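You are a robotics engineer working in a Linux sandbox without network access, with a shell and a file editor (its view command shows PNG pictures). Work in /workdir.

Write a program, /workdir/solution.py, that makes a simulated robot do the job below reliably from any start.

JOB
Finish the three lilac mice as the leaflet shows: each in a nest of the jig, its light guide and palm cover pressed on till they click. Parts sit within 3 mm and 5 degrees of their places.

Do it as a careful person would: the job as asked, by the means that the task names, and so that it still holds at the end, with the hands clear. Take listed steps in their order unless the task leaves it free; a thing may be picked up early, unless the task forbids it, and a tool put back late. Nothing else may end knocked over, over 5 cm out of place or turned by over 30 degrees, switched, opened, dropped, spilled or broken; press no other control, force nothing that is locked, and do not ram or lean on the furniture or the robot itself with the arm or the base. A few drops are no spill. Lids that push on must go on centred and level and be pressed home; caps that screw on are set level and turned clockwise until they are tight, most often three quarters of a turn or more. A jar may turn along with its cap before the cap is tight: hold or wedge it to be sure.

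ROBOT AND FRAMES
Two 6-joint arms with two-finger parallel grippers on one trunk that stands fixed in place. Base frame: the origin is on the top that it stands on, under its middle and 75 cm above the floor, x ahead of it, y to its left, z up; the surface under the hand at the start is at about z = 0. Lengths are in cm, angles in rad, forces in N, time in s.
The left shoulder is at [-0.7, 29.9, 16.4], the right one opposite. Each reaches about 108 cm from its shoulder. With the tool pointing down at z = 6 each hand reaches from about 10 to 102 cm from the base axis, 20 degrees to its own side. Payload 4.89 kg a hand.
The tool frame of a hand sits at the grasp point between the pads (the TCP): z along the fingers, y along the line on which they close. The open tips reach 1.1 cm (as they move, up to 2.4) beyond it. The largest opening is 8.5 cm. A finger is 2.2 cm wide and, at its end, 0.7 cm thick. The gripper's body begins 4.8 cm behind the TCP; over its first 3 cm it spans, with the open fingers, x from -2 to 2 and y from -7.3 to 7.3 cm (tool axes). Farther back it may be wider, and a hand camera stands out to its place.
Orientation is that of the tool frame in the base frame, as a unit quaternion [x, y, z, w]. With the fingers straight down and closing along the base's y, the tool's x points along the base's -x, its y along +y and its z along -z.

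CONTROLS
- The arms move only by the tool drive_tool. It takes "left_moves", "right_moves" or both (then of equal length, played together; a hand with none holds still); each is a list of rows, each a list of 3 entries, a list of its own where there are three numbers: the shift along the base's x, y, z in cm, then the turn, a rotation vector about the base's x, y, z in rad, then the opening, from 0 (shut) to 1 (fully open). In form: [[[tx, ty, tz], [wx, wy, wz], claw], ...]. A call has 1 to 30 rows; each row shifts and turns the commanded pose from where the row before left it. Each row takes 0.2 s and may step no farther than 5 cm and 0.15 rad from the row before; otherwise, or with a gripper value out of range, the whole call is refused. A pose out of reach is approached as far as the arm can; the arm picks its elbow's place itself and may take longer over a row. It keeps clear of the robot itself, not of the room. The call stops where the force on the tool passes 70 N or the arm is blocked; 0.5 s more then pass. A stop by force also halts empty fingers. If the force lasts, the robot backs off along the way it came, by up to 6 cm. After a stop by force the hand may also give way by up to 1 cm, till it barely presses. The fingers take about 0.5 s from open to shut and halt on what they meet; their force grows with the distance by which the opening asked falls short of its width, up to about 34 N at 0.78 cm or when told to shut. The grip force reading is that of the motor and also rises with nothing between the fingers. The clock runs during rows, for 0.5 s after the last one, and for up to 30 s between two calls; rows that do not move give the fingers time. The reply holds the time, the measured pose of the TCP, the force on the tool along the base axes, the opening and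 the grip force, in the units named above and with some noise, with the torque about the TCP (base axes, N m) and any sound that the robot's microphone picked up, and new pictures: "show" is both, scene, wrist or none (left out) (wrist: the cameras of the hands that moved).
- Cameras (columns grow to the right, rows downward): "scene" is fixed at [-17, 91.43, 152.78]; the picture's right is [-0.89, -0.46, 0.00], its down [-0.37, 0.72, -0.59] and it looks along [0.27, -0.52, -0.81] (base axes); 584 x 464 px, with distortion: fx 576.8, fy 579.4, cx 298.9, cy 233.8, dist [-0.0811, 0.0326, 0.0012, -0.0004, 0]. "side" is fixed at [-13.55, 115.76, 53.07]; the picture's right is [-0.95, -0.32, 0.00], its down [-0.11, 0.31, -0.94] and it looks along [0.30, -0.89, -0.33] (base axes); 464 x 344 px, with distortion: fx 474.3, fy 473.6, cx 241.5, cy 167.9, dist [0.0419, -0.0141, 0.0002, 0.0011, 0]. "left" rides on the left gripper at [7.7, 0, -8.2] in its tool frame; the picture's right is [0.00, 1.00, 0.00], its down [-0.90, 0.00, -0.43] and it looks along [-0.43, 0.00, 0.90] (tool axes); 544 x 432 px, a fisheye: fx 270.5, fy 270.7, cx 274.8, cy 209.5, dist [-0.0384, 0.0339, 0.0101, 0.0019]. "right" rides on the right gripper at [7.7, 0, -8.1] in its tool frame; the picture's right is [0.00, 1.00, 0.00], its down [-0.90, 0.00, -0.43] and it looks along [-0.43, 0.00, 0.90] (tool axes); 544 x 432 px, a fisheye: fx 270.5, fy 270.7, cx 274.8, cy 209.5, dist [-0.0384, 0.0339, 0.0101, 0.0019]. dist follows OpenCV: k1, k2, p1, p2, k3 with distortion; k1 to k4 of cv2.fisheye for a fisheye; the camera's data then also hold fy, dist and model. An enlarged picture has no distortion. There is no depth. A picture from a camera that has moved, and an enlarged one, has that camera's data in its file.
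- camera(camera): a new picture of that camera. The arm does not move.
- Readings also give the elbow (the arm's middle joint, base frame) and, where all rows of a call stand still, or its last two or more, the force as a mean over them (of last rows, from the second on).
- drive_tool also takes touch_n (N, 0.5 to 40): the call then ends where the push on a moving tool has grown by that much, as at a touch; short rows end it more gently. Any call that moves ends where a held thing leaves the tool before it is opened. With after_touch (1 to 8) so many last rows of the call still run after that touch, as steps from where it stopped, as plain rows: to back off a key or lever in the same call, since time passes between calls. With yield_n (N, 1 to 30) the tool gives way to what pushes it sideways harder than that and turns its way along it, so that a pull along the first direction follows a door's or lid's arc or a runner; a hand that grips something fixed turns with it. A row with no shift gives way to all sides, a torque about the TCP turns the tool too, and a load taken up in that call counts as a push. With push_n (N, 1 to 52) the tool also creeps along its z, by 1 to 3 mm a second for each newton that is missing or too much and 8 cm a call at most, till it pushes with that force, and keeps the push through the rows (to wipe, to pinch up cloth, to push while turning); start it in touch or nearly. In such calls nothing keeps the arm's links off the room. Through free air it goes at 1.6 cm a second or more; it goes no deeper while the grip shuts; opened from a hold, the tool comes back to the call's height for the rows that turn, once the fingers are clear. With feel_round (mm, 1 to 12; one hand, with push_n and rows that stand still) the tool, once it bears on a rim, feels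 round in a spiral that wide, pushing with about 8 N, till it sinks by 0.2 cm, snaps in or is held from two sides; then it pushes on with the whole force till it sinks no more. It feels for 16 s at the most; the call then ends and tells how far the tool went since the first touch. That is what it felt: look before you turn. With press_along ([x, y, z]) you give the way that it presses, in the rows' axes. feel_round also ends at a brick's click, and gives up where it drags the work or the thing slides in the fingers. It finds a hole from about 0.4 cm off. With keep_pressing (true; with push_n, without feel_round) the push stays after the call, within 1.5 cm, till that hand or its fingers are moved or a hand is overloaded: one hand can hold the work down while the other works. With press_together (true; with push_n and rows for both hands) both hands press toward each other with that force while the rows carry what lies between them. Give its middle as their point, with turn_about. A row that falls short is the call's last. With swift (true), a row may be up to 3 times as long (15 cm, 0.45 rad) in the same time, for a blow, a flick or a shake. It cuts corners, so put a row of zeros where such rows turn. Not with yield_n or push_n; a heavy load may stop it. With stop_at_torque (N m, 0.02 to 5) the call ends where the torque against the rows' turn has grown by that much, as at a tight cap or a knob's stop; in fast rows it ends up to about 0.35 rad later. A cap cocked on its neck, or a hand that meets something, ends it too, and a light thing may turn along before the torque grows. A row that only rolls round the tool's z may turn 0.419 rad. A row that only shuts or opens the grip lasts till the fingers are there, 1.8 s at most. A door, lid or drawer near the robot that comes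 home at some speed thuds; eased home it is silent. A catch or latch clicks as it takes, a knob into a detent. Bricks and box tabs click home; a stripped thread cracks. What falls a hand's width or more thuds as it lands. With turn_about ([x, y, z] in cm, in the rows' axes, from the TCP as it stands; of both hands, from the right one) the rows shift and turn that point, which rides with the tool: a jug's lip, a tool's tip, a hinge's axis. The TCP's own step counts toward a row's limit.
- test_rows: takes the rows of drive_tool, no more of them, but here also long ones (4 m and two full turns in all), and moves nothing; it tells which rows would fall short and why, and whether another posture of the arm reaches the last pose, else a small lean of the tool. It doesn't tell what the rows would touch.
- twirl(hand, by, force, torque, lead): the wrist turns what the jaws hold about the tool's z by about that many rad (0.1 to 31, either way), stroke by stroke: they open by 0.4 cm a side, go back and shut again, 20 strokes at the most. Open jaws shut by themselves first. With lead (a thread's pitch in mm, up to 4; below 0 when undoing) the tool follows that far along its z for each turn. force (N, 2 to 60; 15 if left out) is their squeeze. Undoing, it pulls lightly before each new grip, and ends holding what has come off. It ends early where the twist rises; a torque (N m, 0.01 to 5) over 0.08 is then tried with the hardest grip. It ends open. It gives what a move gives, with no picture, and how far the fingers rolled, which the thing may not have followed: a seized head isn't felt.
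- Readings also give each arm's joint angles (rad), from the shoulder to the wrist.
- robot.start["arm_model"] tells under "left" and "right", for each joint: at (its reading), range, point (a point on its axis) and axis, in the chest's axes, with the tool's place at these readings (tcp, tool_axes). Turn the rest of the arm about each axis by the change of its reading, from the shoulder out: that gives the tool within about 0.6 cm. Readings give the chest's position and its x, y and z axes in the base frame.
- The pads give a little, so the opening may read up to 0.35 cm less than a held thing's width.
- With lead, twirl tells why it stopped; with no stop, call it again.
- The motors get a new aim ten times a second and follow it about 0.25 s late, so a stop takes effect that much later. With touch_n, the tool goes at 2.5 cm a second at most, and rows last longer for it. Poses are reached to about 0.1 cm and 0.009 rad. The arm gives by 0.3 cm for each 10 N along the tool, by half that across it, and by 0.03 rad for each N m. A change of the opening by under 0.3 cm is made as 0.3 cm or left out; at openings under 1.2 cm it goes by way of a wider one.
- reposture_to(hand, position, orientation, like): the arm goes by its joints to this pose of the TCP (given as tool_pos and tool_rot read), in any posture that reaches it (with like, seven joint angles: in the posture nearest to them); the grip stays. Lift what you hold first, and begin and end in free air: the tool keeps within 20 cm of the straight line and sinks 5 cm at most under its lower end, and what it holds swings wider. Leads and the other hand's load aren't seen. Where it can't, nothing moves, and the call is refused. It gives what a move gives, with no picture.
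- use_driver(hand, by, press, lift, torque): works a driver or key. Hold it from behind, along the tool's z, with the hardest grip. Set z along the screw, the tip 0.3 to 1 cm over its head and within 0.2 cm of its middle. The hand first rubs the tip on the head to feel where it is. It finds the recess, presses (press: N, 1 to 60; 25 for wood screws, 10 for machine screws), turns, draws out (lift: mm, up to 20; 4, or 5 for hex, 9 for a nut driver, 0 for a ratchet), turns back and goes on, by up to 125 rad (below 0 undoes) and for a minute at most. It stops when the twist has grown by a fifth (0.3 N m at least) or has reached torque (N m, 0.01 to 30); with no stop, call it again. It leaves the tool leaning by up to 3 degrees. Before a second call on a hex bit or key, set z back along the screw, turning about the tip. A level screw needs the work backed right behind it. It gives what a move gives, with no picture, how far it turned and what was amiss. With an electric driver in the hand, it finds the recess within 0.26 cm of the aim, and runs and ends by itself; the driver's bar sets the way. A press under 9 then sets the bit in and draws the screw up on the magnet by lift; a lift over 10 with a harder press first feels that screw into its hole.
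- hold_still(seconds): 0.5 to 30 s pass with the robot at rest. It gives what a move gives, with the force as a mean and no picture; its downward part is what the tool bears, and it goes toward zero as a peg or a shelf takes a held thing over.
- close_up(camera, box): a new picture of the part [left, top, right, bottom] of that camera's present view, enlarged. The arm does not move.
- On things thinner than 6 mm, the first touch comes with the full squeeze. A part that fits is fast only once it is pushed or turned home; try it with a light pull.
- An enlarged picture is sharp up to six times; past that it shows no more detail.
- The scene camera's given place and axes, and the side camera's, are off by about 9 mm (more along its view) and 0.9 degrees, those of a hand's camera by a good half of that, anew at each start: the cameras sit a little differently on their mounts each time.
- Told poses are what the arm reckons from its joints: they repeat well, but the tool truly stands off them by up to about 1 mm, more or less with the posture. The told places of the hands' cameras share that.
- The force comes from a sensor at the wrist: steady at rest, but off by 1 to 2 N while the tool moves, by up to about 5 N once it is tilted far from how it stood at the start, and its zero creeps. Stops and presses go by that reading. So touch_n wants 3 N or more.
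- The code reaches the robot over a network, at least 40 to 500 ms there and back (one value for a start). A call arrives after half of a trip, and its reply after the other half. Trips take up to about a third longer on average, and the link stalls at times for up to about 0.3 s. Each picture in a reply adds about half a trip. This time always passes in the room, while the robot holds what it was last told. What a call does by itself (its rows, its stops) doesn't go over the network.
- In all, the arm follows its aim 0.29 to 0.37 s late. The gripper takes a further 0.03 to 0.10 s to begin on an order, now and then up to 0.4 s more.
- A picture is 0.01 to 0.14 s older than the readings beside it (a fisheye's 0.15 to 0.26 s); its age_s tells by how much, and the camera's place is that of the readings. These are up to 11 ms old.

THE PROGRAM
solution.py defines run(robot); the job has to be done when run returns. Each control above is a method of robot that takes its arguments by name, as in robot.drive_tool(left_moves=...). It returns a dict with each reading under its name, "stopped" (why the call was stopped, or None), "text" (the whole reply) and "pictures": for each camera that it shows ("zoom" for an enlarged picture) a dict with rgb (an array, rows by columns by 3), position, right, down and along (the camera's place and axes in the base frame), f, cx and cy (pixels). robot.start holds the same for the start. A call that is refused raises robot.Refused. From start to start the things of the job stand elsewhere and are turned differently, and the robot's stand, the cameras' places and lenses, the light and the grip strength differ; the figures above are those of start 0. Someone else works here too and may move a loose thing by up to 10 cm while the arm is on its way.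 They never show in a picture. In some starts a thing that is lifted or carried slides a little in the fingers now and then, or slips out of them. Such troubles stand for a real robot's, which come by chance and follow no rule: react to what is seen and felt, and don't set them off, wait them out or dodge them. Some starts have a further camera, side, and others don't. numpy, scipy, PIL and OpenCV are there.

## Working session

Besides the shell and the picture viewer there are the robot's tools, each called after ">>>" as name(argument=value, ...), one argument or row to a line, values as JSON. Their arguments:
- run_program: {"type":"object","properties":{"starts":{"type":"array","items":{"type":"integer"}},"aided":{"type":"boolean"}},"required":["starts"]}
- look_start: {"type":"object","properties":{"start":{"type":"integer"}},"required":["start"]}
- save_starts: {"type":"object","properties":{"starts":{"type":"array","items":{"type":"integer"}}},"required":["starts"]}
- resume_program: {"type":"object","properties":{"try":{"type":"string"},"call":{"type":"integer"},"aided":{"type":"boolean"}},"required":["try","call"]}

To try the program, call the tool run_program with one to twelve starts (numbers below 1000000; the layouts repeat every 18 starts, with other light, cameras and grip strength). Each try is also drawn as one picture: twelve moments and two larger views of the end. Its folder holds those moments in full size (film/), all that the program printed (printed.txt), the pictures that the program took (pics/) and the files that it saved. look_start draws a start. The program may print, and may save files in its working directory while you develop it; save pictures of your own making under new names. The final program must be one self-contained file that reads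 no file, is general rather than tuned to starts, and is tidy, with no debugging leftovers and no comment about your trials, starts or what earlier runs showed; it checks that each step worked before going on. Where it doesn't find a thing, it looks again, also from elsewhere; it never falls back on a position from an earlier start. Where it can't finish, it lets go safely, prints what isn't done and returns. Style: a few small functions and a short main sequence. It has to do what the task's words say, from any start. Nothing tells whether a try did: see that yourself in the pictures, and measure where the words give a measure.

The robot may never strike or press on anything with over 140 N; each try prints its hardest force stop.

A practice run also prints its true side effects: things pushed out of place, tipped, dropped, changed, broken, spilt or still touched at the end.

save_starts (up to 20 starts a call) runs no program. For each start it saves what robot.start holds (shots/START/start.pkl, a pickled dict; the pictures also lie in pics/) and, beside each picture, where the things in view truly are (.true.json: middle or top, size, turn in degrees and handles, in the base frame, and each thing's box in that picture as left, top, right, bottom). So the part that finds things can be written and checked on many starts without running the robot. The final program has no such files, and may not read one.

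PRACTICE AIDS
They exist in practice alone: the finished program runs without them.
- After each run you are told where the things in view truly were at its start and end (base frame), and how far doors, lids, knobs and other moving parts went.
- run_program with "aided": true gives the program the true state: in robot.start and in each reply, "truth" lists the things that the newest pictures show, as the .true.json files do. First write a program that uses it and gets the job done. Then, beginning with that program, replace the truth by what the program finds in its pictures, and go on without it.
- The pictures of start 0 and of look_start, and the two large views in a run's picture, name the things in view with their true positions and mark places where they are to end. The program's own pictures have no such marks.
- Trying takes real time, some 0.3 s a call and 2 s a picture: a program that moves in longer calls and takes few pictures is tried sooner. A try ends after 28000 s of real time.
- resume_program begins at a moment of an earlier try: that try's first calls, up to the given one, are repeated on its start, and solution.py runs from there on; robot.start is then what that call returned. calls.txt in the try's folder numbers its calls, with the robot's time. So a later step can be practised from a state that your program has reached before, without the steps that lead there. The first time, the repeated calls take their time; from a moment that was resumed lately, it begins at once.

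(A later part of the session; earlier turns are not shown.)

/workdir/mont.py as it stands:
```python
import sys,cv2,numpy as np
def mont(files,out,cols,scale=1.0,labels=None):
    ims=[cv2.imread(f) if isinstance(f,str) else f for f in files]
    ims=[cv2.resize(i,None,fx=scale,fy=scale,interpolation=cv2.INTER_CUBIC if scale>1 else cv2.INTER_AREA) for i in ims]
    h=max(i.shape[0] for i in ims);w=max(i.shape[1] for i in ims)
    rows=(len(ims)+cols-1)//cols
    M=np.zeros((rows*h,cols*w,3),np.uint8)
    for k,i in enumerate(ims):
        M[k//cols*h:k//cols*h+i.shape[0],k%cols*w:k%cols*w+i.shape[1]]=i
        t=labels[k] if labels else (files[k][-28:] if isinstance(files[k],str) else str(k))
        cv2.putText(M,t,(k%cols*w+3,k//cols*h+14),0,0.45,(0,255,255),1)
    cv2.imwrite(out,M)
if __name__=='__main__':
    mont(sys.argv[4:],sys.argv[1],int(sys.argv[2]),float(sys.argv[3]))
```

```bash
cd /workdir && cat core.py
```

```text
"""Put three mice into the jig, then press a light guide and a palm cover onto each.

Lengths are in cm and angles in degrees. A pose is a 4x4 matrix in the base frame.
A mouse's frame lies on its foot, with x towards its rear; its parts' frames are parallel to it.
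A hand's frame lies at the TCP, with z away from the fingertips and the camera on the -x side.
"""
from types import SimpleNamespace

import cv2
import numpy as np
from numpy.linalg import inv, norm
from scipy.ndimage import gaussian_filter1d
from scipy.spatial.transform import Rotation


# ---------------------------------------------------------------- poses

def rigid(position, rotation):
    pose = np.eye(4)
    pose[:3, :3], pose[:3, 3] = rotation.as_matrix(), position
    return pose


def frame(x=0, y=0, z=0, yaw=0, pitch=0, roll=0):
    return rigid([x, y, z], Rotation.from_euler("ZYX", [yaw, pitch, roll], degrees=True))


def numbers(pose):
    return np.r_[pose[:3, 3], Rotation.from_matrix(pose[:3, :3]).as_euler("ZYX", degrees=True)]


def place(pose, points):
    return np.asarray(points, float) @ pose[:3, :3].T + pose[:3, 3]


def near(pose, other, distance, angle=180):
    gap = inv(other) @ pose
    return norm(gap[:3, 3]) < distance and np.degrees(Rotation.from_matrix(gap[:3, :3]).magnitude()) <= angle


# ---------------------------------------------------------------- what the things look like

def trace(points, step=0.25):
    """Cut a line into short segments. Seen from above, the stronger side of an edge is on its left."""
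    points = np.asarray(points, float)
    cuts = [np.linspace(a, b, 1 + max(1, round(norm((b - a) / step)))) for a, b in zip(points, points[1:])]
    return np.concatenate([np.stack([cut[:-1], cut[1:]], 1) for cut in cuts])


def mirrored(*lines):
    segments = np.concatenate([trace(line) for line in lines])
    return np.concatenate([segments, segments[:, ::-1] * [1, -1, 1]])


def arch(x, half_width, top, bottom):
    angle = np.linspace(0, np.pi, 25)
    across, up = np.cos(angle), np.abs(np.sin(angle))
    return np.c_[np.full(25, x), half_width * np.sign(across) * np.abs(across) ** 0.8, bottom + (top - bottom) * up ** 0.8]


def outline(view, pose, cloud, step=0.2):
    """The silhouette of a convex shell, without the chords that span its openings."""
    corners = cloud[cv2.convexHull(np.float32(view.project(place(pose, cloud))), clockwise=True, returnPoints=False)[:, 0]]
    return np.concatenate([trace(pair, step) for pair in zip(corners, np.roll(corners, -1, 0)) if norm(pair[0] - pair[1]) < 1.6])


def patch(xs, ys, z):
    return np.array([(x, y, z) for x in xs for y in ys], float)


NEST_YS = (-10, 0, 10)
JIG_MARKS = np.concatenate([trace(np.array([(-4, -.39, 0), (-1.6, -.39, 0), (-1.6, .39, 0), (-4, .39, 0), (-4, -.39, 0)])[::-1]
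                                  + (0, y, 0)) for y in NEST_YS])
STRIP_XS = [-5.3, -4.5, -3.5, -2.5, -1.5, -0.5, 0.1]
MOUSE_LIGHT = mirrored(
    np.c_[STRIP_XS, [.46, .49, .52, .53, .54, .52, .49], [2.27, 2.54, 2.86, 3.12, 3.37, 3.61, 3.71]],
    np.c_[np.full(6, .27), [.6, 1.25, 2, 2.5, 2.85, 3.05], [3.75, 3.82, 3.74, 3.58, 3.40, 3.20]],
    [(2.645 + .178 * np.cos(a), .946 + .178 * np.sin(a), 3.09) for a in np.linspace(0, 2 * np.pi, 9)])
MOUSE_TINT = mirrored(
    np.c_[STRIP_XS, [1.07, 1.12, 1.16, 1.19, 1.19, 1.17, 1.16], [2.34, 2.61, 2.91, 3.18, 3.43, 3.65, 3.77]],
    [(-5.385, .35, 2.28), (-5.385, 1.05, 2.28)])
COVER_SHELL = np.concatenate([arch(*section) for section in [
    (-2.46, 3.28, 1.55, -.83), (-1.5, 3.30, 1.53, -.97), (-.5, 3.24, 1.33, -1.13), (.4, 2.94, .93, -1.27),
    (1.2, 2.48, .42, -1.39), (1.8, 1.88, -.15, -1.48), (2.2, 1.28, -.68, -1.54), (2.46, .5, -1.21, -1.55)]])
COVER_RIM = trace(arch(-2.46, 3.13, 1.40, -.83)[5:-5])
COVER_LOGO = mirrored([(-.33, -.29, 1.28), (-.73, -.02, 1.40)])
GUIDE_BAND = np.concatenate([arch(x, 3.25, 1.15, -1.15) for x in (-.2, .2)])


def jig_edges(view, pose):
    return [("light", JIG_MARKS)]


def mouse_edges(view, pose):
    return [("light", MOUSE_LIGHT), ("tint", MOUSE_TINT)]


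def guide_edges(view, pose):
    across = place(inv(pose), view.pose[:3, 3])[0]
    underside = trace(arch(0.2 * np.sign(across), 2.85, .42, -1.15)[3:-3][::-1 if across > 0 else 1])
    return [("tint", outline(view, pose, GUIDE_BAND, (.04, .3, .3)))] + [("tint", underside)] * int(abs(across) > 0.2)


def cover_edges(view, pose):
    edges = [("tint", outline(view, pose, COVER_SHELL)), ("light", COVER_LOGO)]
    seen_from_front = place(inv(pose), view.pose[:3, 3])[0] < -4
    return edges + [("tint", COVER_RIM)] * int(seen_from_front)


# ---------------------------------------------------------------- pictures

def project(lens, camera, points):
    x, y, z = np.moveaxis(place(inv(camera), points), -1, 0)
    if lens.get("model") == "fisheye":
        angle = np.arctan2(np.hypot(x, y), z)
        gain = angle * np.polyval([*lens["dist"][::-1], 1], angle ** 2) / (np.hypot(x, y) + 1e-9)
    else:
        gain = 1 / np.maximum(z, 1e-3)
    return np.stack([lens["cx"] + lens["f"] * gain * x, lens["cy"] + lens.get("fy", lens["f"]) * gain * y], -1)


def camera_axes(picture):
    return Rotation.from_matrix(np.transpose([picture[key] for key in ("right", "down", "along")]))


class View:
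    def __init__(self, picture, pose, balance):
        self.lens, self.pose = picture, pose
        self.rgb = cv2.GaussianBlur(np.float32(picture["rgb"] * balance), (0, 0), 0.8)
        red, green, blue = cv2.split(self.rgb)
        self.planes = {"light": (red + green + blue) / 3, "tint": (red + blue) / 2 - green}

    def project(self, points, shift=np.eye(4)):
        return project(self.lens, self.pose @ shift, points)


def sample(image, pixels):
    return cv2.remap(image, np.float32(pixels), None, cv2.INTER_LINEAR, borderValue=(np.nan,) * 4)


def find_edges(view, shift, plane, segments, reach):
    """For each segment: the pixel of the best edge across it, and its normal in cm a pixel (NaN if there is none)."""
    ends = view.project(segments, shift)
    middle, along = ends.mean(1), ends[:, 1] - ends[:, 0]
    normal = along[:, ::-1] * [1, -1] / (norm(along, axis=1, keepdims=True) + 1e-9)
    scale = view.lens["f"] / norm(segments.mean(1) - view.pose[:3, 3], axis=1)
    half = int(reach * np.median(scale)) + 2
    steps = np.arange(-half - 5, half + 6)
    profile = sample(view.planes[plane], middle[:, None] + steps[:, None] * normal[:, None])
    slope = np.nan_to_num(gaussian_filter1d(profile, 1.2, order=1))[:, 5:-5]
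    peak = 1 + np.argmax(slope[:, 1:-1] * (1 - 0.5 * (steps[6:-6] / half) ** 2), axis=1)
    before, top, after = np.take_along_axis(slope, peak[:, None] + [-1, 0, 1], 1).T
    offset = peak - half + np.clip((after - before) / np.maximum(2 * (2 * top - before - after), 1e-6), -1, 1)
    scale[top < max(1.0, 0.25 * np.median(top))] = np.nan
    return middle + offset[:, None] * normal, normal / scale[:, None]


def fit(views, edges, pose, slack, start=(0,) * 6, reach=0.8, mount_slack=(0,) * 6):
    """Shift a pose, and the camera's mount, within their slack till the model's edges lie on the pictures' edges."""
    slack, state = np.r_[slack, mount_slack], np.r_[start, np.zeros(6)]

    def unpack(state):
        return pose @ frame(*(state * slack)[:6]), frame(*(state * slack)[6:])

    def errors(state):
        now, shift = unpack(state)
        return np.concatenate([((view.project(place(now, points), shift) - pixels) * normals).sum(1)
                               for view, points, pixels, normals in matches])

    free = np.flatnonzero(slack)
    for reach in np.geomspace(reach, 0.1, 7):
        now, shift = unpack(state)
        matches = [(view, segments.mean(1), *find_edges(view, shift, plane, place(now, segments), reach))
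                   for view in views for plane, segments in edges(view, now)]
        error = errors(state)
        jacobian = np.nan_to_num([errors(state + 1e-3 * np.eye(12)[i]) - error for i in free]) * 1e3
        error, step = np.nan_to_num(error), np.zeros(len(free))
        for _ in range(4):
            weighted = jacobian / (0.07 ** 2 * (1 + ((error + step @ jacobian) / (0.3 * reach)) ** 2) ** 2)
            step = -np.linalg.solve(weighted @ jacobian.T + np.eye(len(free)), weighted @ error + state[free])
        state[free] += step
    now, shift = unpack(state)
    tolerance = max(0.04, 0.8 * norm(now[:3, 3] - views[0].pose[:3, 3]) / views[0].lens["f"])
    return SimpleNamespace(pose=now, shift=shift, match=np.mean(np.abs(errors(state)) < tolerance))


def best_fit(view, edges, pose, slack):
    """Fit from scattered starting points, till one of them matches well."""
    best = fit([view], edges, pose, slack)
    for start in np.random.default_rng(0).uniform(-2, 2, (30, 6)):
        if best.match > 0.8:
            break
        other = fit([view], edges, pose, slack, start)
        if other.match > best.match + 0.05:
            best = other
    return best


CELL = 0.25


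def colour_map(view, colour, grid, z):
    """Which cells of the level plane at a height show a colour."""
    red, green, blue = cv2.split(sample(view.rgb, view.project(np.dstack([grid, np.full(grid.shape[:2], z)]))))
    light, tint = (red + green + blue) / 3, (red + blue) / 2 - green
    rosy = (tint > 0.08 * light + 4) & (red > green)
    return {"lilac": rosy & (blue > 1.04 * red),
            "pink": cv2.dilate(np.uint8(rosy & (blue < 1.1 * red)), np.ones((2, 2))) > 0,
            "black": (light < 80) & (green < 1.3 * red + 8),
            "grey": (light > 70) & (np.abs(tint) < 0.07 * light) & (red < 1.05 * blue) & (blue < 1.4 * red),
            "mark": light < 0.72 * cv2.morphologyEx(np.nan_to_num(light), cv2.MORPH_CLOSE, np.ones((7, 7)))}[colour]


def search(view, kind, centre, span):
    """The poses round a point of the bench at which a kind's coloured patches show, the nearest first."""
    grid = np.stack(np.meshgrid(*[np.arange(c - span, c + span, CELL) for c in centre[:2]], indexing="ij"), -1)
    maps = [colour_map(view, colour, grid, points[0, 2]) == shows for colour, shows, points in kind.patches]
    cells, found = np.argwhere(maps[0]), []
    for yaw in kind.yaws:
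        offsets = [np.int32(np.round(place(frame(yaw=yaw), points)[:, :2] / CELL)) for _, _, points in kind.patches]
        at, score = cells - offsets[0][0], np.ones(len(cells))
        for layer, offset in zip(maps, offsets):
            index = np.clip(at[:, None] + offset, 0, len(grid) - 1)
            share = layer[index[..., 0], index[..., 1]].mean(1)
            at, score = at[share > 0.5], (score * share)[share > 0.5]
        found.append(np.c_[score, grid[0, 0] + at * CELL, np.full(len(at), yaw)][score > kind.score])
    found, poses = np.concatenate(found), []
    while len(found):
        best = found[found[:, 0].argmax()]
        around = norm(found[:, 1:3] - best[1:3], axis=1) < 4
        ties = found[around & (found[:, 0] > 0.97 * best[0]) & (np.abs(found[:, 3] - best[3]) < 25)].mean(0)
        poses.append(frame(*ties[1:3], 0, ties[3]) @ kind.rest)
        found = found[~around]
    return sorted(poses, key=lambda pose: norm(pose[:2, 3] - centre[:2]))


# ---------------------------------------------------------------- the kinds of things

def grips(x, z, tilt, reach, yaws=(0, 180)):
    """Hand poses that put the middle of the fingertips at a point of a thing's middle plane."""
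    return [frame(x, 0, z, 0, tilt) @ frame(0, 0, reach, yaw) for yaw in yaws]


def cover_grips(*tilts):
    return [frame(pitch=9) @ grip for tilt in tilts
            for grip in grips(-1.2, -0.95 + 1.1 * np.sin(np.radians(abs(tilt))), tilt, 1.85)]


JIG = SimpleNamespace(
    name="jig", edges=jig_edges, rest=frame(z=1), radius=15, yaws=range(-20, 21, 2), score=0.6, match=0.4, nudges=[],
    patches=[("mark", True, patch([-2.8, -3.6, -2], NEST_YS, 1)), ("grey", True, patch([0, 3, 5], NEST_YS, 1)),
             ("grey", True, patch([-8.5, 8.5], range(-14, 15, 4), 1)), ("grey", False, patch([-11, 11], range(-14, 15, 4), 1))])
MOUSE = SimpleNamespace(
    name="mouse", edges=mouse_edges, rest=frame(), radius=8, yaws=range(0, 360, 8), score=0.4, match=0.45,
    nudges=[frame(y=.7), frame(y=-.7)],
    patches=[("lilac", True, patch([-2, -.5, -1.2, -3, -4, -4.8], [-2.1, 2.1], 3)),
             ("black", True, patch([1.2, 2, 3, 4], [-1.8, 0, 1.8], 2.6)),
             ("lilac", False, patch([-4.5, -3.5, -2.5, -1.5, -.5], [-.5, .5], 3.1)),
             ("lilac", False, np.r_[patch([-5, -3, -1], [-4.2, 4.2], 2.3), patch([-7.3], [-2, 0, 2], 2.3)])],
    grips=[grips(1.8, .95, 0, 1.75),
           grips(1.3, 1.1, 20, 1.75) + grips(2.15, 1, -20, 1.75) + grips(2.65, 1.1, -35, 1.75, [180])], steep=[],
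    open=8.5, shut=0, width=(6.2, 6.9), slide=[.5, .1, .3, 2, 6, 2], seat=frame(.65))
GUIDE = SimpleNamespace(
    name="light guide", edges=guide_edges, rest=frame(z=1.6), radius=5, yaws=range(-90, 90, 6), score=0.7, match=0.4, nudges=[],
    patches=[("pink", True, patch([0], [0, -.8, .8, -1.6, 1.6, -2.2, 2.2], 2.3)),
             ("pink", False, np.r_[patch([-1.8, 1.8], [-2, 0, 2], 2.3), patch([0], [-4.2, 4.2], 2.3)]),
             ("lilac", False, patch([-1, 1], [-2, 0, 2], 2.3))],
    grips=[grips(0, .7, 0, 2.4, (90, -90))], steep=[],
    open=2.2, shut=0, width=(.15, .6), slide=[.05, .3, .1, 1, 1, 4], seat=frame(1.07, 0, 2.77), button=(1.3, 0, 4.05))
COVER = SimpleNamespace(
    name="palm cover", edges=cover_edges, rest=frame(z=1.6, pitch=-9), radius=5, yaws=range(0, 360, 15), score=0.7, match=0.55,
    nudges=[frame(pitch=9) @ frame(yaw=yaw, pitch=-9) for yaw in range(40, 360, 40)],
    patches=[("lilac", True, patch([0, -1.6, -.8, .8, 1.5], [0, -.6, .6], 2.2)),
             ("lilac", True, patch([-1.8, -.8, .2], [-2.4, 2.4], 1.8)),
             ("lilac", False, np.r_[patch([-3.4], [-2, 0, 2], 1.6), patch([-1.5, .5], [-4.1, 4.1], 1.6),
                                    patch([2.6], [-2.7, 2.7], 1.6), patch([3.4], [0], 1.6)])],
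    grips=[cover_grips(0, 10)], steep=[cover_grips(20, -15, 30, -30, 40)],
    open=7.5, shut=5.75, width=(5.6, 6.8), slide=[.3, .1, .3, 2, 6, 2], seat=frame(3.82, 0, 2.37), button=(3.5, 0, 3.95))
```

```bash
cd /workdir && cat arm.py steps.py devrun.py spy.py lg.sh
```

```text
# ---------------------------------------------------------------- an arm

class Trouble(Exception):
    """A step did not work."""


LANE_X, CARRY_Z, HIGH_Z = 32, 10.5, 38
WRIST_LENGTH, WRIST_OFFSET = 27, 13.3
STILL = [0, 0, 0]


class Arm:
    def __init__(self, robot, side):
        self.robot, self.side, self.sign = robot, side, 1 if side == "left" else -1
        self.base = np.add(robot.start["chest position"], robot.start["arm_model"][side]["point"][0])[:2]
        self.read(robot.start)
        self.lens = robot.start["pictures"][side]
        self.eye = inv(self.pose) @ rigid(self.pose[:3, 3], camera_axes(self.lens))
        self.mount = inv(self.pose @ self.eye) @ rigid(self.lens["position"], camera_axes(self.lens))
        self.balance, self.claw, self.parked = np.ones(3), 1.0, False

    def read(self, reply):
        tool = rigid(reply[self.side + "_tool_pos"], Rotation.from_quat(reply[self.side + "_tool_rot"]))
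        self.pose = tool @ frame(pitch=180)
        self.force, self.width, self.squeeze = (np.array(reply[self.side + key]) for key in ("_ft_force", "_width", "_grasp_force"))
        return reply

    def heading(self, at):
        """The yaw at which the last joint is in the middle of its range."""
        x, y = place(frame(*at), [0, 0, WRIST_LENGTH])[:2] - self.base
        return np.degrees(np.arctan2(y, x) + self.sign * np.arcsin(min(1, WRIST_OFFSET / np.hypot(x, y))))

    def unwound(self, pose):
        at = numbers(pose)
        at[3] -= 360 * round((at[3] - self.heading(at)) / 360)
        return at

    def route(self, start, goal):
        """Way points that keep long moves, and their turning, in the free lane between the robot and the leaflet."""
        start, goal = self.unwound(start), self.unwound(goal)
        if norm(goal[:2] - start[:2]) < 12 and abs(goal[3] - start[3]) < 45:
            return [goal]
        stops = [np.r_[x, at[1], max(at[2], CARRY_Z), at[3:]]
                 for at, x in ((start, start[0]), (start, LANE_X), (goal, LANE_X), (goal, goal[0]))]
        for at in stops[1:3]:
            at[3] = np.clip(at[3], self.heading(at) - 165, self.heading(at) + 165)
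        return stops + [goal]

    def rows(self, stops, shift=3.5, turn=7.5):
        track = [self.unwound(self.pose)]
        for stop in stops:
            gap = np.abs(stop - track[-1])
            count = int(np.ceil(max(norm(gap[:3]) / shift, gap[3:].sum() / turn, 1)))
            track += list(np.linspace(track[-1], stop, count + 1)[1:])
        poses = [frame(*at) for at in track]
        return [[(b - a)[:3, 3].tolist(), Rotation.from_matrix(b[:3, :3] @ a[:3, :3].T).as_rotvec().tolist(), self.claw]
                for a, b in zip(poses, poses[1:])]

    def reaches(self, *goals):
        stops = [stop for a, b in zip((self.pose,) + goals, goals) for stop in self.route(a, b)]
        for turn in (45, 90):
            rows = self.rows(stops, 100, turn)
            if len(rows) <= 30:
                break
        try:
            return "fall short" not in self.robot.test_rows(**{self.side + "_moves": rows})["text"]
        except self.robot.Refused:
            return False

    def drive(self, rows, **options):
        rows = rows + [[STILL, STILL, self.claw]] * 3
        for first in range(0, len(rows), 30):
            reply = self.read(self.robot.drive_tool(**{self.side + "_moves": rows[first:first + 30]}, **options))
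            if reply["stopped"]:
                break
        return reply

    def follow(self, stops):
        reply = self.drive(self.rows(stops))
        if reply["stopped"]:
            raise Trouble(f"the {self.side} arm was stopped: {reply['stopped']}")

    def move(self, goal):
        self.follow(self.route(self.pose, goal))

    def settle(self, goal):
        for _ in range(3):
            self.move(goal)
            if near(self.pose, goal, 0.035):
                break

    def shift(self, by):
        return self.drive([[list(by), STILL, self.claw]])

    def touches(self, goal, force):
        """Go slowly to a pose; tell whether something was in the way."""
        return bool(self.drive(self.rows([self.unwound(goal)], 0.3), touch_n=force)["stopped"])

    def grip(self, opening):
        self.claw = min(1.0, opening / 8.5)
        for _ in range(3):
            if not self.shift(STILL)["stopped"]:
                break

    def holds(self, kind):
        return self.squeeze > 1.5 and kind.width[0] < self.width < kind.width[1]

    def rise(self, height):
        at = self.unwound(self.pose)
        at[2] = max(at[2], height)
        self.follow([at])

    def swing(self, angles):
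        return [np.r_[self.base + 40 * np.array([np.cos(a), self.sign * np.sin(a)]), HIGH_Z, self.sign * np.degrees(a) / 2, 0, 0]
                for a in np.radians(angles)]

    def park(self):
        """Swing the arm round to its own side, where the other one has the whole table."""
        if not self.parked:
            self.rise(HIGH_Z)
            self.move(frame(*self.swing([0])[0]))
            self.follow(self.swing([40, 80, 120]))
            self.parked = True

    def unpark(self):
        if self.parked:
            self.follow(self.swing([80, 40, 0]))
            self.parked = False

    def look(self, centre=None, radius=None):
        """The whole picture of the hand's camera, or a close-up of what lies round a point."""
        if centre is None:
            picture = self.robot.camera(camera=self.side)["pictures"][self.side]
        else:
            camera = self.pose @ self.eye @ self.mount
            pixel = project(self.lens, camera, centre)
            half = max(46, self.lens["f"] * np.arctan2(radius, norm(centre - camera[:3, 3])))
            size = np.array(self.lens["rgb"].shape[1::-1]) - 1
            box = np.r_[np.clip(pixel - half, 0, size - 92), np.clip(pixel + half, 92, size)]
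            picture = self.robot.close_up(camera=self.side, box=[int(edge) for edge in box])["pictures"]["zoom"]
        return View(picture, rigid(self.pose[:3, 3], camera_axes(picture)) @ self.mount, self.balance)


# ---------------------------------------------------------------- finding things

LYING, MOVED, NESTED = [1, 1, .3, 10, 1, 1], [1, 1, .03, 10, .5, .5], [.3, .3, .1, 3, .5, .5]
SURVEY_YS = (-35, -8, 20, 45)


def measure(arm, kind, guess, slack, nudges=()):
    """The pose of a thing near a guess, from a close-up; None if it is not there."""
    view = arm.look(guess[:3, 3], kind.radius)
    fits = [fit([view], kind.edges, guess @ nudge, slack) for nudge in (frame(), *nudges)]
    best = fit([view], kind.edges, max(fits, key=lambda result: result.match).pose, slack) if nudges else fits[0]
    return best.pose if best.match > kind.match else None


def locate(arm, kind, centre, wanted=lambda pose: True):
    """Find the nearest wanted thing of a kind, looking from one place after another."""
    arm.grip(8.5)
    for y in sorted(SURVEY_YS, key=lambda y: abs(y - centre[1])):
        outlook = frame(LANE_X, y, HIGH_Z, 0, 12)
        if not arm.reaches(outlook):
            continue
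        arm.move(outlook)
        view = arm.look(np.array([LANE_X, y, 0]), 22) if kind is GUIDE else arm.look()
        for guess in list(filter(wanted, search(view, kind, centre, 60)))[:4]:
            pose = measure(arm, kind, guess, LYING, kind.nudges)
            if pose is not None:
                return pose
    raise Trouble(f"no {kind.name} was found")


def calibrate(arm, jig):
    """Fit the camera's mount, and the jig's pose as this arm reckons it, to pictures of the nests' marks."""
    views = []
    for y, height, yaw, pitch in [(0, 16, 0, 25), (0, 16, 0, -10), (-10, 5, 0, 0), (10, 5, 0, 0), (0, 5, 90, 0), (0, 5, -90, 0)]:
        mark = jig @ frame(-2.8, y)
        outlook = mark @ frame(0, 0, 0, yaw, pitch) @ frame(z=height)
        if arm.reaches(outlook):
            arm.move(outlook)
            views.append(arm.look(mark[:3, 3], 13 if height > 10 else 3))
    for _ in range(2):
        result = fit(views, jig_edges, jig, [1, 1, .15, 3, .2, .2], 1.2, [.6] * 6)
        jig, arm.mount = result.pose, arm.mount @ result.shift
        for view in views:
            view.pose = view.pose @ result.shift
    if result.match < 0.3:
        raise Trouble("the jig's marks could not be measured")
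    arm.jig = jig


class Bench:
    """The two arms, of which one works while the other is parked."""

    def __init__(self, robot):
        self.arm, self.spare = Arm(robot, "right"), Arm(robot, "left")
        self.vacated = {}

    def swap(self):
        self.arm.park()
        self.arm, self.spare = self.spare, self.arm
        self.arm.unpark()

    def set_up(self):
        self.arm.rise(HIGH_Z)
        self.spare.park()
        calibrate(self.arm, locate(self.arm, JIG, np.array([LANE_X, 0])))
        self.swap()
        calibrate(self.arm, self.spare.jig)

    def nest(self, y):
        return self.arm.jig @ frame(y=y) @ MOUSE.seat

    def loose(self, pose):
        return (np.abs(place(inv(self.arm.jig), pose[:3, 3])[:2]) > (9.5, 16)).any()


# ---------------------------------------------------------------- handling things

def choose_grip(bench, tiers, pose, goal):
    """A grip with which the working arm, or else the other, reaches both a thing and its goal."""
    for tier in tiers:
        for swap in (False, True):
            if swap:
                bench.swap()
            for grip in sorted(tier, key=lambda grip: place(pose @ grip, [-8, 0, 0])[0] > pose[0, 3] + 3):
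                if bench.arm.reaches(pose @ grip @ frame(z=7), pose @ grip, goal @ grip):
                    return grip
    return None


def fetch(bench, kind, centre, goal):
    """Find a loose thing and pick it up. One that lies too near the robot is first shifted to a vacated place."""
    pose = locate(bench.arm, kind, bench.arm.jig[:2, 3] + centre, bench.loose)
    grip = choose_grip(bench, kind.grips, pose, goal)
    spot = bench.vacated.setdefault(kind.name, pose)
    if grip is None:
        grip = choose_grip(bench, kind.steep, pose, spot)
        if grip is None:
            raise Trouble(f"the {kind.name} is out of reach")
        set_down(bench.arm, kind, pick_up(bench.arm, kind, pose, grip), spot)
        return fetch(bench, kind, centre, goal)
    return pick_up(bench.arm, kind, pose, grip)


def set_down(arm, kind, held, goal):
    arm.move(frame(z=6) @ goal @ inv(held))
    arm.move(frame(z=2) @ goal @ inv(held))
    held = check_hold(arm, kind, held)
    arm.settle(frame(z=1.2) @ goal @ inv(held))
    arm.touches(frame(z=-.3) @ goal @ inv(held), 5)
    release(arm, min(kind.open, 7.8))


def pick_up(arm, kind, pose, grip):
    """Take hold of a thing and lift it; returns its pose in the hand."""
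    arm.grip(kind.open)
    arm.move(pose @ grip @ frame(z=7))
    pose = measure(arm, kind, pose, MOVED)
    if pose is None:
        raise Trouble(f"the {kind.name} is no longer there")
    arm.move(pose @ grip @ frame(z=4))
    if arm.touches(pose @ grip, 6):
        raise Trouble(f"something is in the way at the {kind.name}")
    if measure(arm, kind, pose, MOVED) is None:
        raise Trouble(f"the {kind.name} is no longer there")
    arm.settle(pose @ grip)
    arm.grip(kind.shut)
    if not arm.holds(kind):
        raise Trouble(f"the {kind.name} was not gripped")
    held = inv(arm.pose) @ pose
    arm.rise(CARRY_Z)
    return held


def check_hold(arm, kind, held):
    pose = measure(arm, kind, arm.pose @ held, kind.slide) if arm.holds(kind) else None
    if pose is None:
        raise Trouble(f"the {kind.name} has slipped")
    return inv(arm.pose) @ pose


def release(arm, opening):
    arm.grip(opening)
    arm.move(arm.pose @ frame(z=5))


def nested_mouse(arm, guess):
    mouse = measure(arm, MOUSE, guess, NESTED)
    if mouse is None or not near(mouse, guess, 0.45, 5):
        raise Trouble("the mouse does not sit in its nest")
    return mouse


def nest_mouse(bench, y):
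    held = fetch(bench, MOUSE, (0, 30), bench.nest(y))
    set_down(bench.arm, MOUSE, held, bench.nest(y))
    nested_mouse(bench.arm, bench.nest(y))


def lay_guide(arm, mouse, held):
    """Bring the guide up against the wall of its groove, and lower it along that."""
    arm.settle(mouse @ frame(.25, 0, .8) @ GUIDE.seat @ inv(held))
    forward, free = -mouse[:3, 0], arm.force
    for _ in range(8):
        arm.shift(0.08 * forward)
        if (free - arm.force) @ forward > 1.2:
            break
    arm.touches(frame(z=-.7) @ arm.pose, 5)
    release(arm, 1.0)


def lay_cover(arm, mouse, held):
    arm.settle(mouse @ frame(.08, 0, 1.2) @ COVER.seat @ inv(held))
    arm.touches(mouse @ frame(0, 0, .3) @ COVER.seat @ inv(held), 5)
    release(arm, 7.5)


def press_home(arm, kind, mouse):
    """Press on a part with shut fingers, harder and harder, till it clicks."""
    yaw = 0 if kind is COVER else 90 * np.sign(numbers(inv(mouse) @ arm.pose)[3])
    contact = mouse @ frame(*kind.button, yaw) @ frame(z=2.4)
    arm.grip(0)
    arm.move(frame(z=3) @ contact)
    arm.settle(frame(z=.6) @ contact)
    free, clicked = arm.force[2], False
    for _ in range(14):
        clicked = "snap" in arm.shift([0, 0, -.25])["text"]
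        if clicked or arm.force[2] - free > 48:
            break
    arm.shift([0, 0, 4])
    if not clicked:
        raise Trouble(f"the {kind.name} did not click")


def fit_part(bench, kind, y):
    held = fetch(bench, kind, (0, -30), bench.nest(y) @ kind.seat)
    arm, nest = bench.arm, bench.nest(y)
    arm.move(frame(z=5) @ nest @ kind.seat @ inv(held))
    arm.move(frame(z=2.5) @ nest @ kind.seat @ inv(held))
    mouse = nested_mouse(arm, nest)
    held = check_hold(arm, kind, held)
    (lay_guide if kind is GUIDE else lay_cover)(arm, mouse, held)
    mouse = nested_mouse(arm, mouse)
    measure(arm, kind, mouse @ kind.seat, NESTED)
    press_home(arm, kind, mouse)
    measure(arm, kind, mouse @ kind.seat, NESTED)


def persist(step, bench, *arguments):
    for _ in range(3):
        try:
            return step(bench, *arguments)
        except Trouble as trouble:
            print(step.__name__, arguments[-1], trouble)
            bench.arm.robot.note("TROUBLE", trouble)
            bench.arm.look()
            if "click" in str(trouble) or "sit" in str(trouble) or (bench.arm.squeeze > 1.5 and bench.arm.width > .1):
                raise
            bench.arm.grip(max(bench.arm.width, 3))
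            bench.arm.rise(CARRY_Z)
    raise Trouble("gave up")


def run(robot):
    bench = Bench(robot)
    bench.set_up()
    for y in NEST_YS:
        persist(nest_mouse, bench, y)
    for kind in (GUIDE, COVER):
        for y in NEST_YS:
            persist(fit_part, bench, kind, y)
    bench.arm.rise(HIGH_Z)
"""dev wrapper: logs every measurement against the truth"""
import numpy as np, traceback, pickle, time
import main
from spy import Spy
np.set_printoptions(suppress=True,linewidth=200,precision=2)
KEY={'mouse':'lilac mouse','light guide':'guide','palm cover':'cover'}
def wrap(robot):
    R=Spy(robot); st={}
    look0,fit0,meas0=main.Arm.look,main.fit,main.measure
    def look(a,*x,**k):
        v=look0(a,*x,**k); R.pics[-1].update(pose=v.pose.copy(),balance=a.balance,hand=a.pose.copy()); return v
    def fit(*a,**k):
        r=fit0(*a,**k); st.setdefault('f',[]).append(r); return r
    def measure(arm,kind,guess,*a,**k):
        st['f']=[]; p=meas0(arm,kind,guess,*a,**k); b=st['f'][-1]; n=main.numbers(b.pose)
        R.pics[-1].update(kind=kind.name,guess=guess,fit=b.pose,match=b.match,tag=traceback.extract_stack()[-2].name)
        s=f"M {R.pics[-1]['tag']} {arm.side[0]} {kind.name[-5:]} #{len(R.pics)-1} m={b.match:.2f} {'' if p is not None else 'NONE'} at {n[:4]} d {main.numbers(np.linalg.inv(guess)@b.pose)}"
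        T=[t for t in (R.truth or []) if KEY.get(kind.name,'?') in t['name'] and 'size' in t]
        if T:
            c=main.place(b.pose,[0,0,1.9 if kind.name=='mouse' else 0]); t=min(T,key=lambda t:np.linalg.norm(c-t['centre']))
            s+=f" err {c-t['centre']} {(n[3]-t['yaw']-90+180)%360-180:.1f} tilt {t['tilt']}"
        R.note(s); return p
    main.Arm.look,main.fit,main.measure=look,fit,measure
    return R
def run(robot,f=None):
    R=wrap(robot); t=time.time()
    try: (f or main.run)(R)
    except Exception: s=traceback.format_exc(); R.note(s); print(s[-80:])
    finally: R.dump(); print('calls',R.n,'pics',len(R.pics),'t',R.last['time'],'real',round(time.time()-t))
import pickle,time,numpy as np
class Spy:
    """records pictures and short notes of every call"""
    def __init__(s,r): s._r=r; s.start=r.start; s.Refused=r.Refused; s.pics=[]; s.n=0; s.truth=r.start.get('truth'); s.f=open('spy.txt','w'); s.tag=''; s.last=r.start
    def note(s,*a): print(s.n,*a,file=s.f,flush=True)
    def __getattr__(s,name):
        def call(**k):
            s.n+=1; r=getattr(s._r,name)(**k)
            if name=='test_rows': s.note('  test',r['text'][:150].replace('\n',' ')); return r
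            if 'left_tool_pos' in r: s.last=r
            if r.get('truth'): s.truth=r['truth']
            for c,p in (r.get('pictures') or {}).items(): s.pics.append(dict(n=s.n,h=k.get('camera',c),pic=p,truth=r.get('truth'),tag=s.tag,reply={a:b for a,b in s.last.items() if a not in('pictures','text','truth','arm_model')}))
            if name=='drive_tool':
                h='left' if 'left_moves' in k else 'right'
                extra=' '.join(l for l in r['text'].split('\n') if not l.startswith(('left_','right_','chest','time','left joints','right joints','truth')))
                s.note('  ',h[0],len(k[h+'_moves']),{a:b for a,b in k.items() if 'moves' not in a} or '','t',r['time'],'p',r[h+'_tool_pos'],'F',r[h+'_ft_force'],'w',r[h+'_width'],'g',r[h+'_grasp_force'],extra[:160])
            return r
        return call
    def dump(s): pickle.dump(s.pics,open('log.pkl','wb'))
#!/bin/bash
# lg.sh RUN from to
awk -v a=$2 -v b=$3 '$1>=a && $1<=b' runs/$1*/spy.txt | grep -v "test every" | sed 's/  */ /g; s/\[ /[/g; s/ \]/]/g; s/stopped in row/STOP/; s/the force on the tool changed by as much.*/touch/; s/(right hand)://; s/(left hand)://' | sed "s,stops so far: [0-9]*\, the hardest at [0-9]* N,," | cut -c1-${4:-150}
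```

View /workdir/start0/pics/000_scene.png

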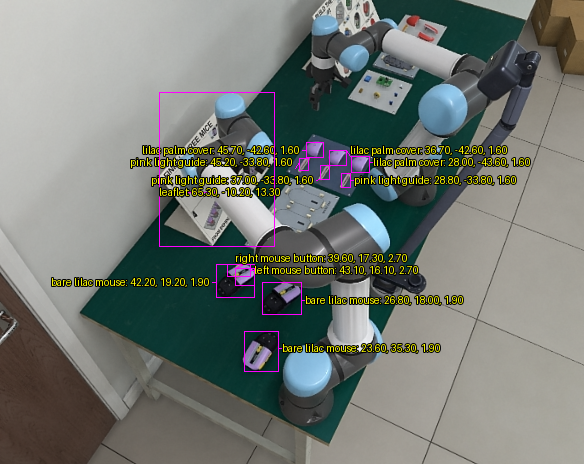

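```bash
cd /workdir && ls && ls runs | tail -20 && cat t2.py sh2.py show.py && ls runs/021_start2 && nproc
```

```text
__pycache__
arm.py
cal0.py
calt.py
cfit.py
core.py
core_v1.py
dev.py
devrun.py
hold.py
laid.py
lg.sh
main.py
mfit.py
mice.pkl
mont.py
off.py
pics
runs
sh2.py
shots
show.py
solution.py
spy.py
start0
steps.py
steps_v1.py
t.py
t2.py
tray.pkl
v
vis.py
017_start25
017_start26
018_start33
019_start0
020_start0
020_start1
020_start15
020_start8
021_start10
021_start11
021_start13
021_start15
021_start17
021_start2
021_start3
021_start4
021_start5
021_start6
021_start7
021_start9
from show import *
import time
np.set_printoptions(suppress=True,linewidth=200,precision=2)
rng=np.random.default_rng(1)
def test(tag,kind,slack,pert,n=24,runs='02[01]'):
    E=[e for d in sorted(glob.glob(f'runs/{runs}_*')) if '_start4' not in d for e in pickle.load(open(d+'/log.pkl','rb')) if e.get('tag')==tag and e.get('kind')==kind.name]
    E=[E[i] for i in rng.permutation(len(E))[:n]]; R=[]; t=time.time()
    for e in E:
        v=view(e); a=M.best_fit(v,kind.edges,e['fit'],slack); b=M.best_fit(v,kind.edges,e['fit']@pert(),slack)
        R.append(np.r_[a.match,b.match,M.numbers(np.linalg.inv(e['fit'])@a.pose),M.numbers(np.linalg.inv(a.pose)@b.pose)])
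    R=np.array(R); print(tag,kind.name,len(E),f'{(time.time()-t)/len(E)/2:.2f}s','match',np.percentile(R[:,0],[0,10,50]),'refit',abs(R[:,2:8]).max(0))
    bad=(abs(R[:,8:11]).max(1)>.15)|(abs(R[:,11:]).max(1)>2.5)
    print('   pert ok',(~bad).sum(),'min match ok',R[~bad,1].min().round(2),'bad:',[ (R[i,1].round(2).item(),R[i,8:].round(1).tolist()) for i in np.flatnonzero(bad)][:6])
U=lambda *a:(lambda:M.frame(*(rng.uniform(-1,1,6)*a)))
if __name__=='__main__':
    test('locate',M.GUIDE,[.5,1.3,.3,8,1,1],U(.5,2.5,.2,10,0,0))
    test('pick_up',M.GUIDE,[.5,.7,.03,5,1,1],U(.5,1,0,5,0,0))
    test('check_hold',M.GUIDE,[.05,.6,.15,1,1,5],U(0,1,0,0,0,0))
    test('check_hold',M.MOUSE,[.6,.1,.6,2,12,2],U(1,0,1,0,20,0))
    test('check_hold',M.COVER,[.5,.1,.5,2,12,2],U(.8,0,.8,0,20,0))
    test('locate',M.MOUSE,[.6,.6,.5,8,5,5],U(1,1,.8,12,0,0))
    test('locate',M.COVER,[.6,.6,.5,90,5,5],lambda:M.frame(pitch=9)@M.frame(*(rng.uniform(-1,1,6)*[.7,.7,.5,120,0,0]))@M.frame(pitch=-9))
"""python3 sh2.py cols scale run:idx,idx ..."""
from show import *
ims,lab=[],[]
for a in sys.argv[3:]:
    r,I=a.split(':'); L=load(r.replace('s','_start')+'/../'+'' if False else r.replace('s','_start')) if False else pickle.load(open(f"/workdir/runs/{r.replace('s','_start')}/log.pkl",'rb'))
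    for i in map(int,I.split(',')): ims.append(draw(L[i])); lab.append(f"{r[3:]} {i} {L[i].get('tag','')} {L[i].get('match',0):.2f}")
mont(ims,'v/a.png',int(sys.argv[1]),float(sys.argv[2]),lab)
"""python3 show.py RUNGLOB cols scale idx..."""
import sys,glob,pickle,numpy as np,cv2
import main as M
from mont import mont
KIND={k.name:k for k in (M.JIG,M.MOUSE,M.GUIDE,M.COVER)}
def load(d):
    return pickle.load(open(glob.glob(f'/workdir/runs/{d}*/log.pkl')[0],'rb'))
def view(e):
    v=M.View(e['pic'],e['pose'],e.get('balance',1.0)); v.e=e; return v
def draw(e,pose=None,kind=None,marks=True):
    v=view(e); im=np.ascontiguousarray(np.uint8(e['pic']['rgb'])[...,::-1])
    pose=e.get('fit') if pose is None else pose
    if pose is not None and marks:
        for plane,s in (kind or KIND[e['kind']]).edges(v,pose):
            px,n=M.find_edges(v,np.eye(4),plane,M.place(pose,s),.1); q=v.project(M.place(pose,s.mean(1))); er=abs(((q-px)*n).sum(1))
            for p,ee in zip(q,er): cv2.circle(im,tuple(np.int32(np.clip(p,-999,999)*16)),24,(0,255,0) if ee<.04 else (0,0,255),-1,cv2.LINE_AA,4)
    return im
if __name__=='__main__':
    L=load(sys.argv[1]); I=[int(i) for i in sys.argv[4:]]
    mont([draw(L[i]) for i in I],'v/a.png',int(sys.argv[2]),float(sys.argv[3]),[f"{i} {L[i].get('tag','')} {L[i].get('match',0):.2f}" for i in I])
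calls.txt
film
film.png
log.pkl
pics
printed.txt
solution.py
spy.txt
2
```

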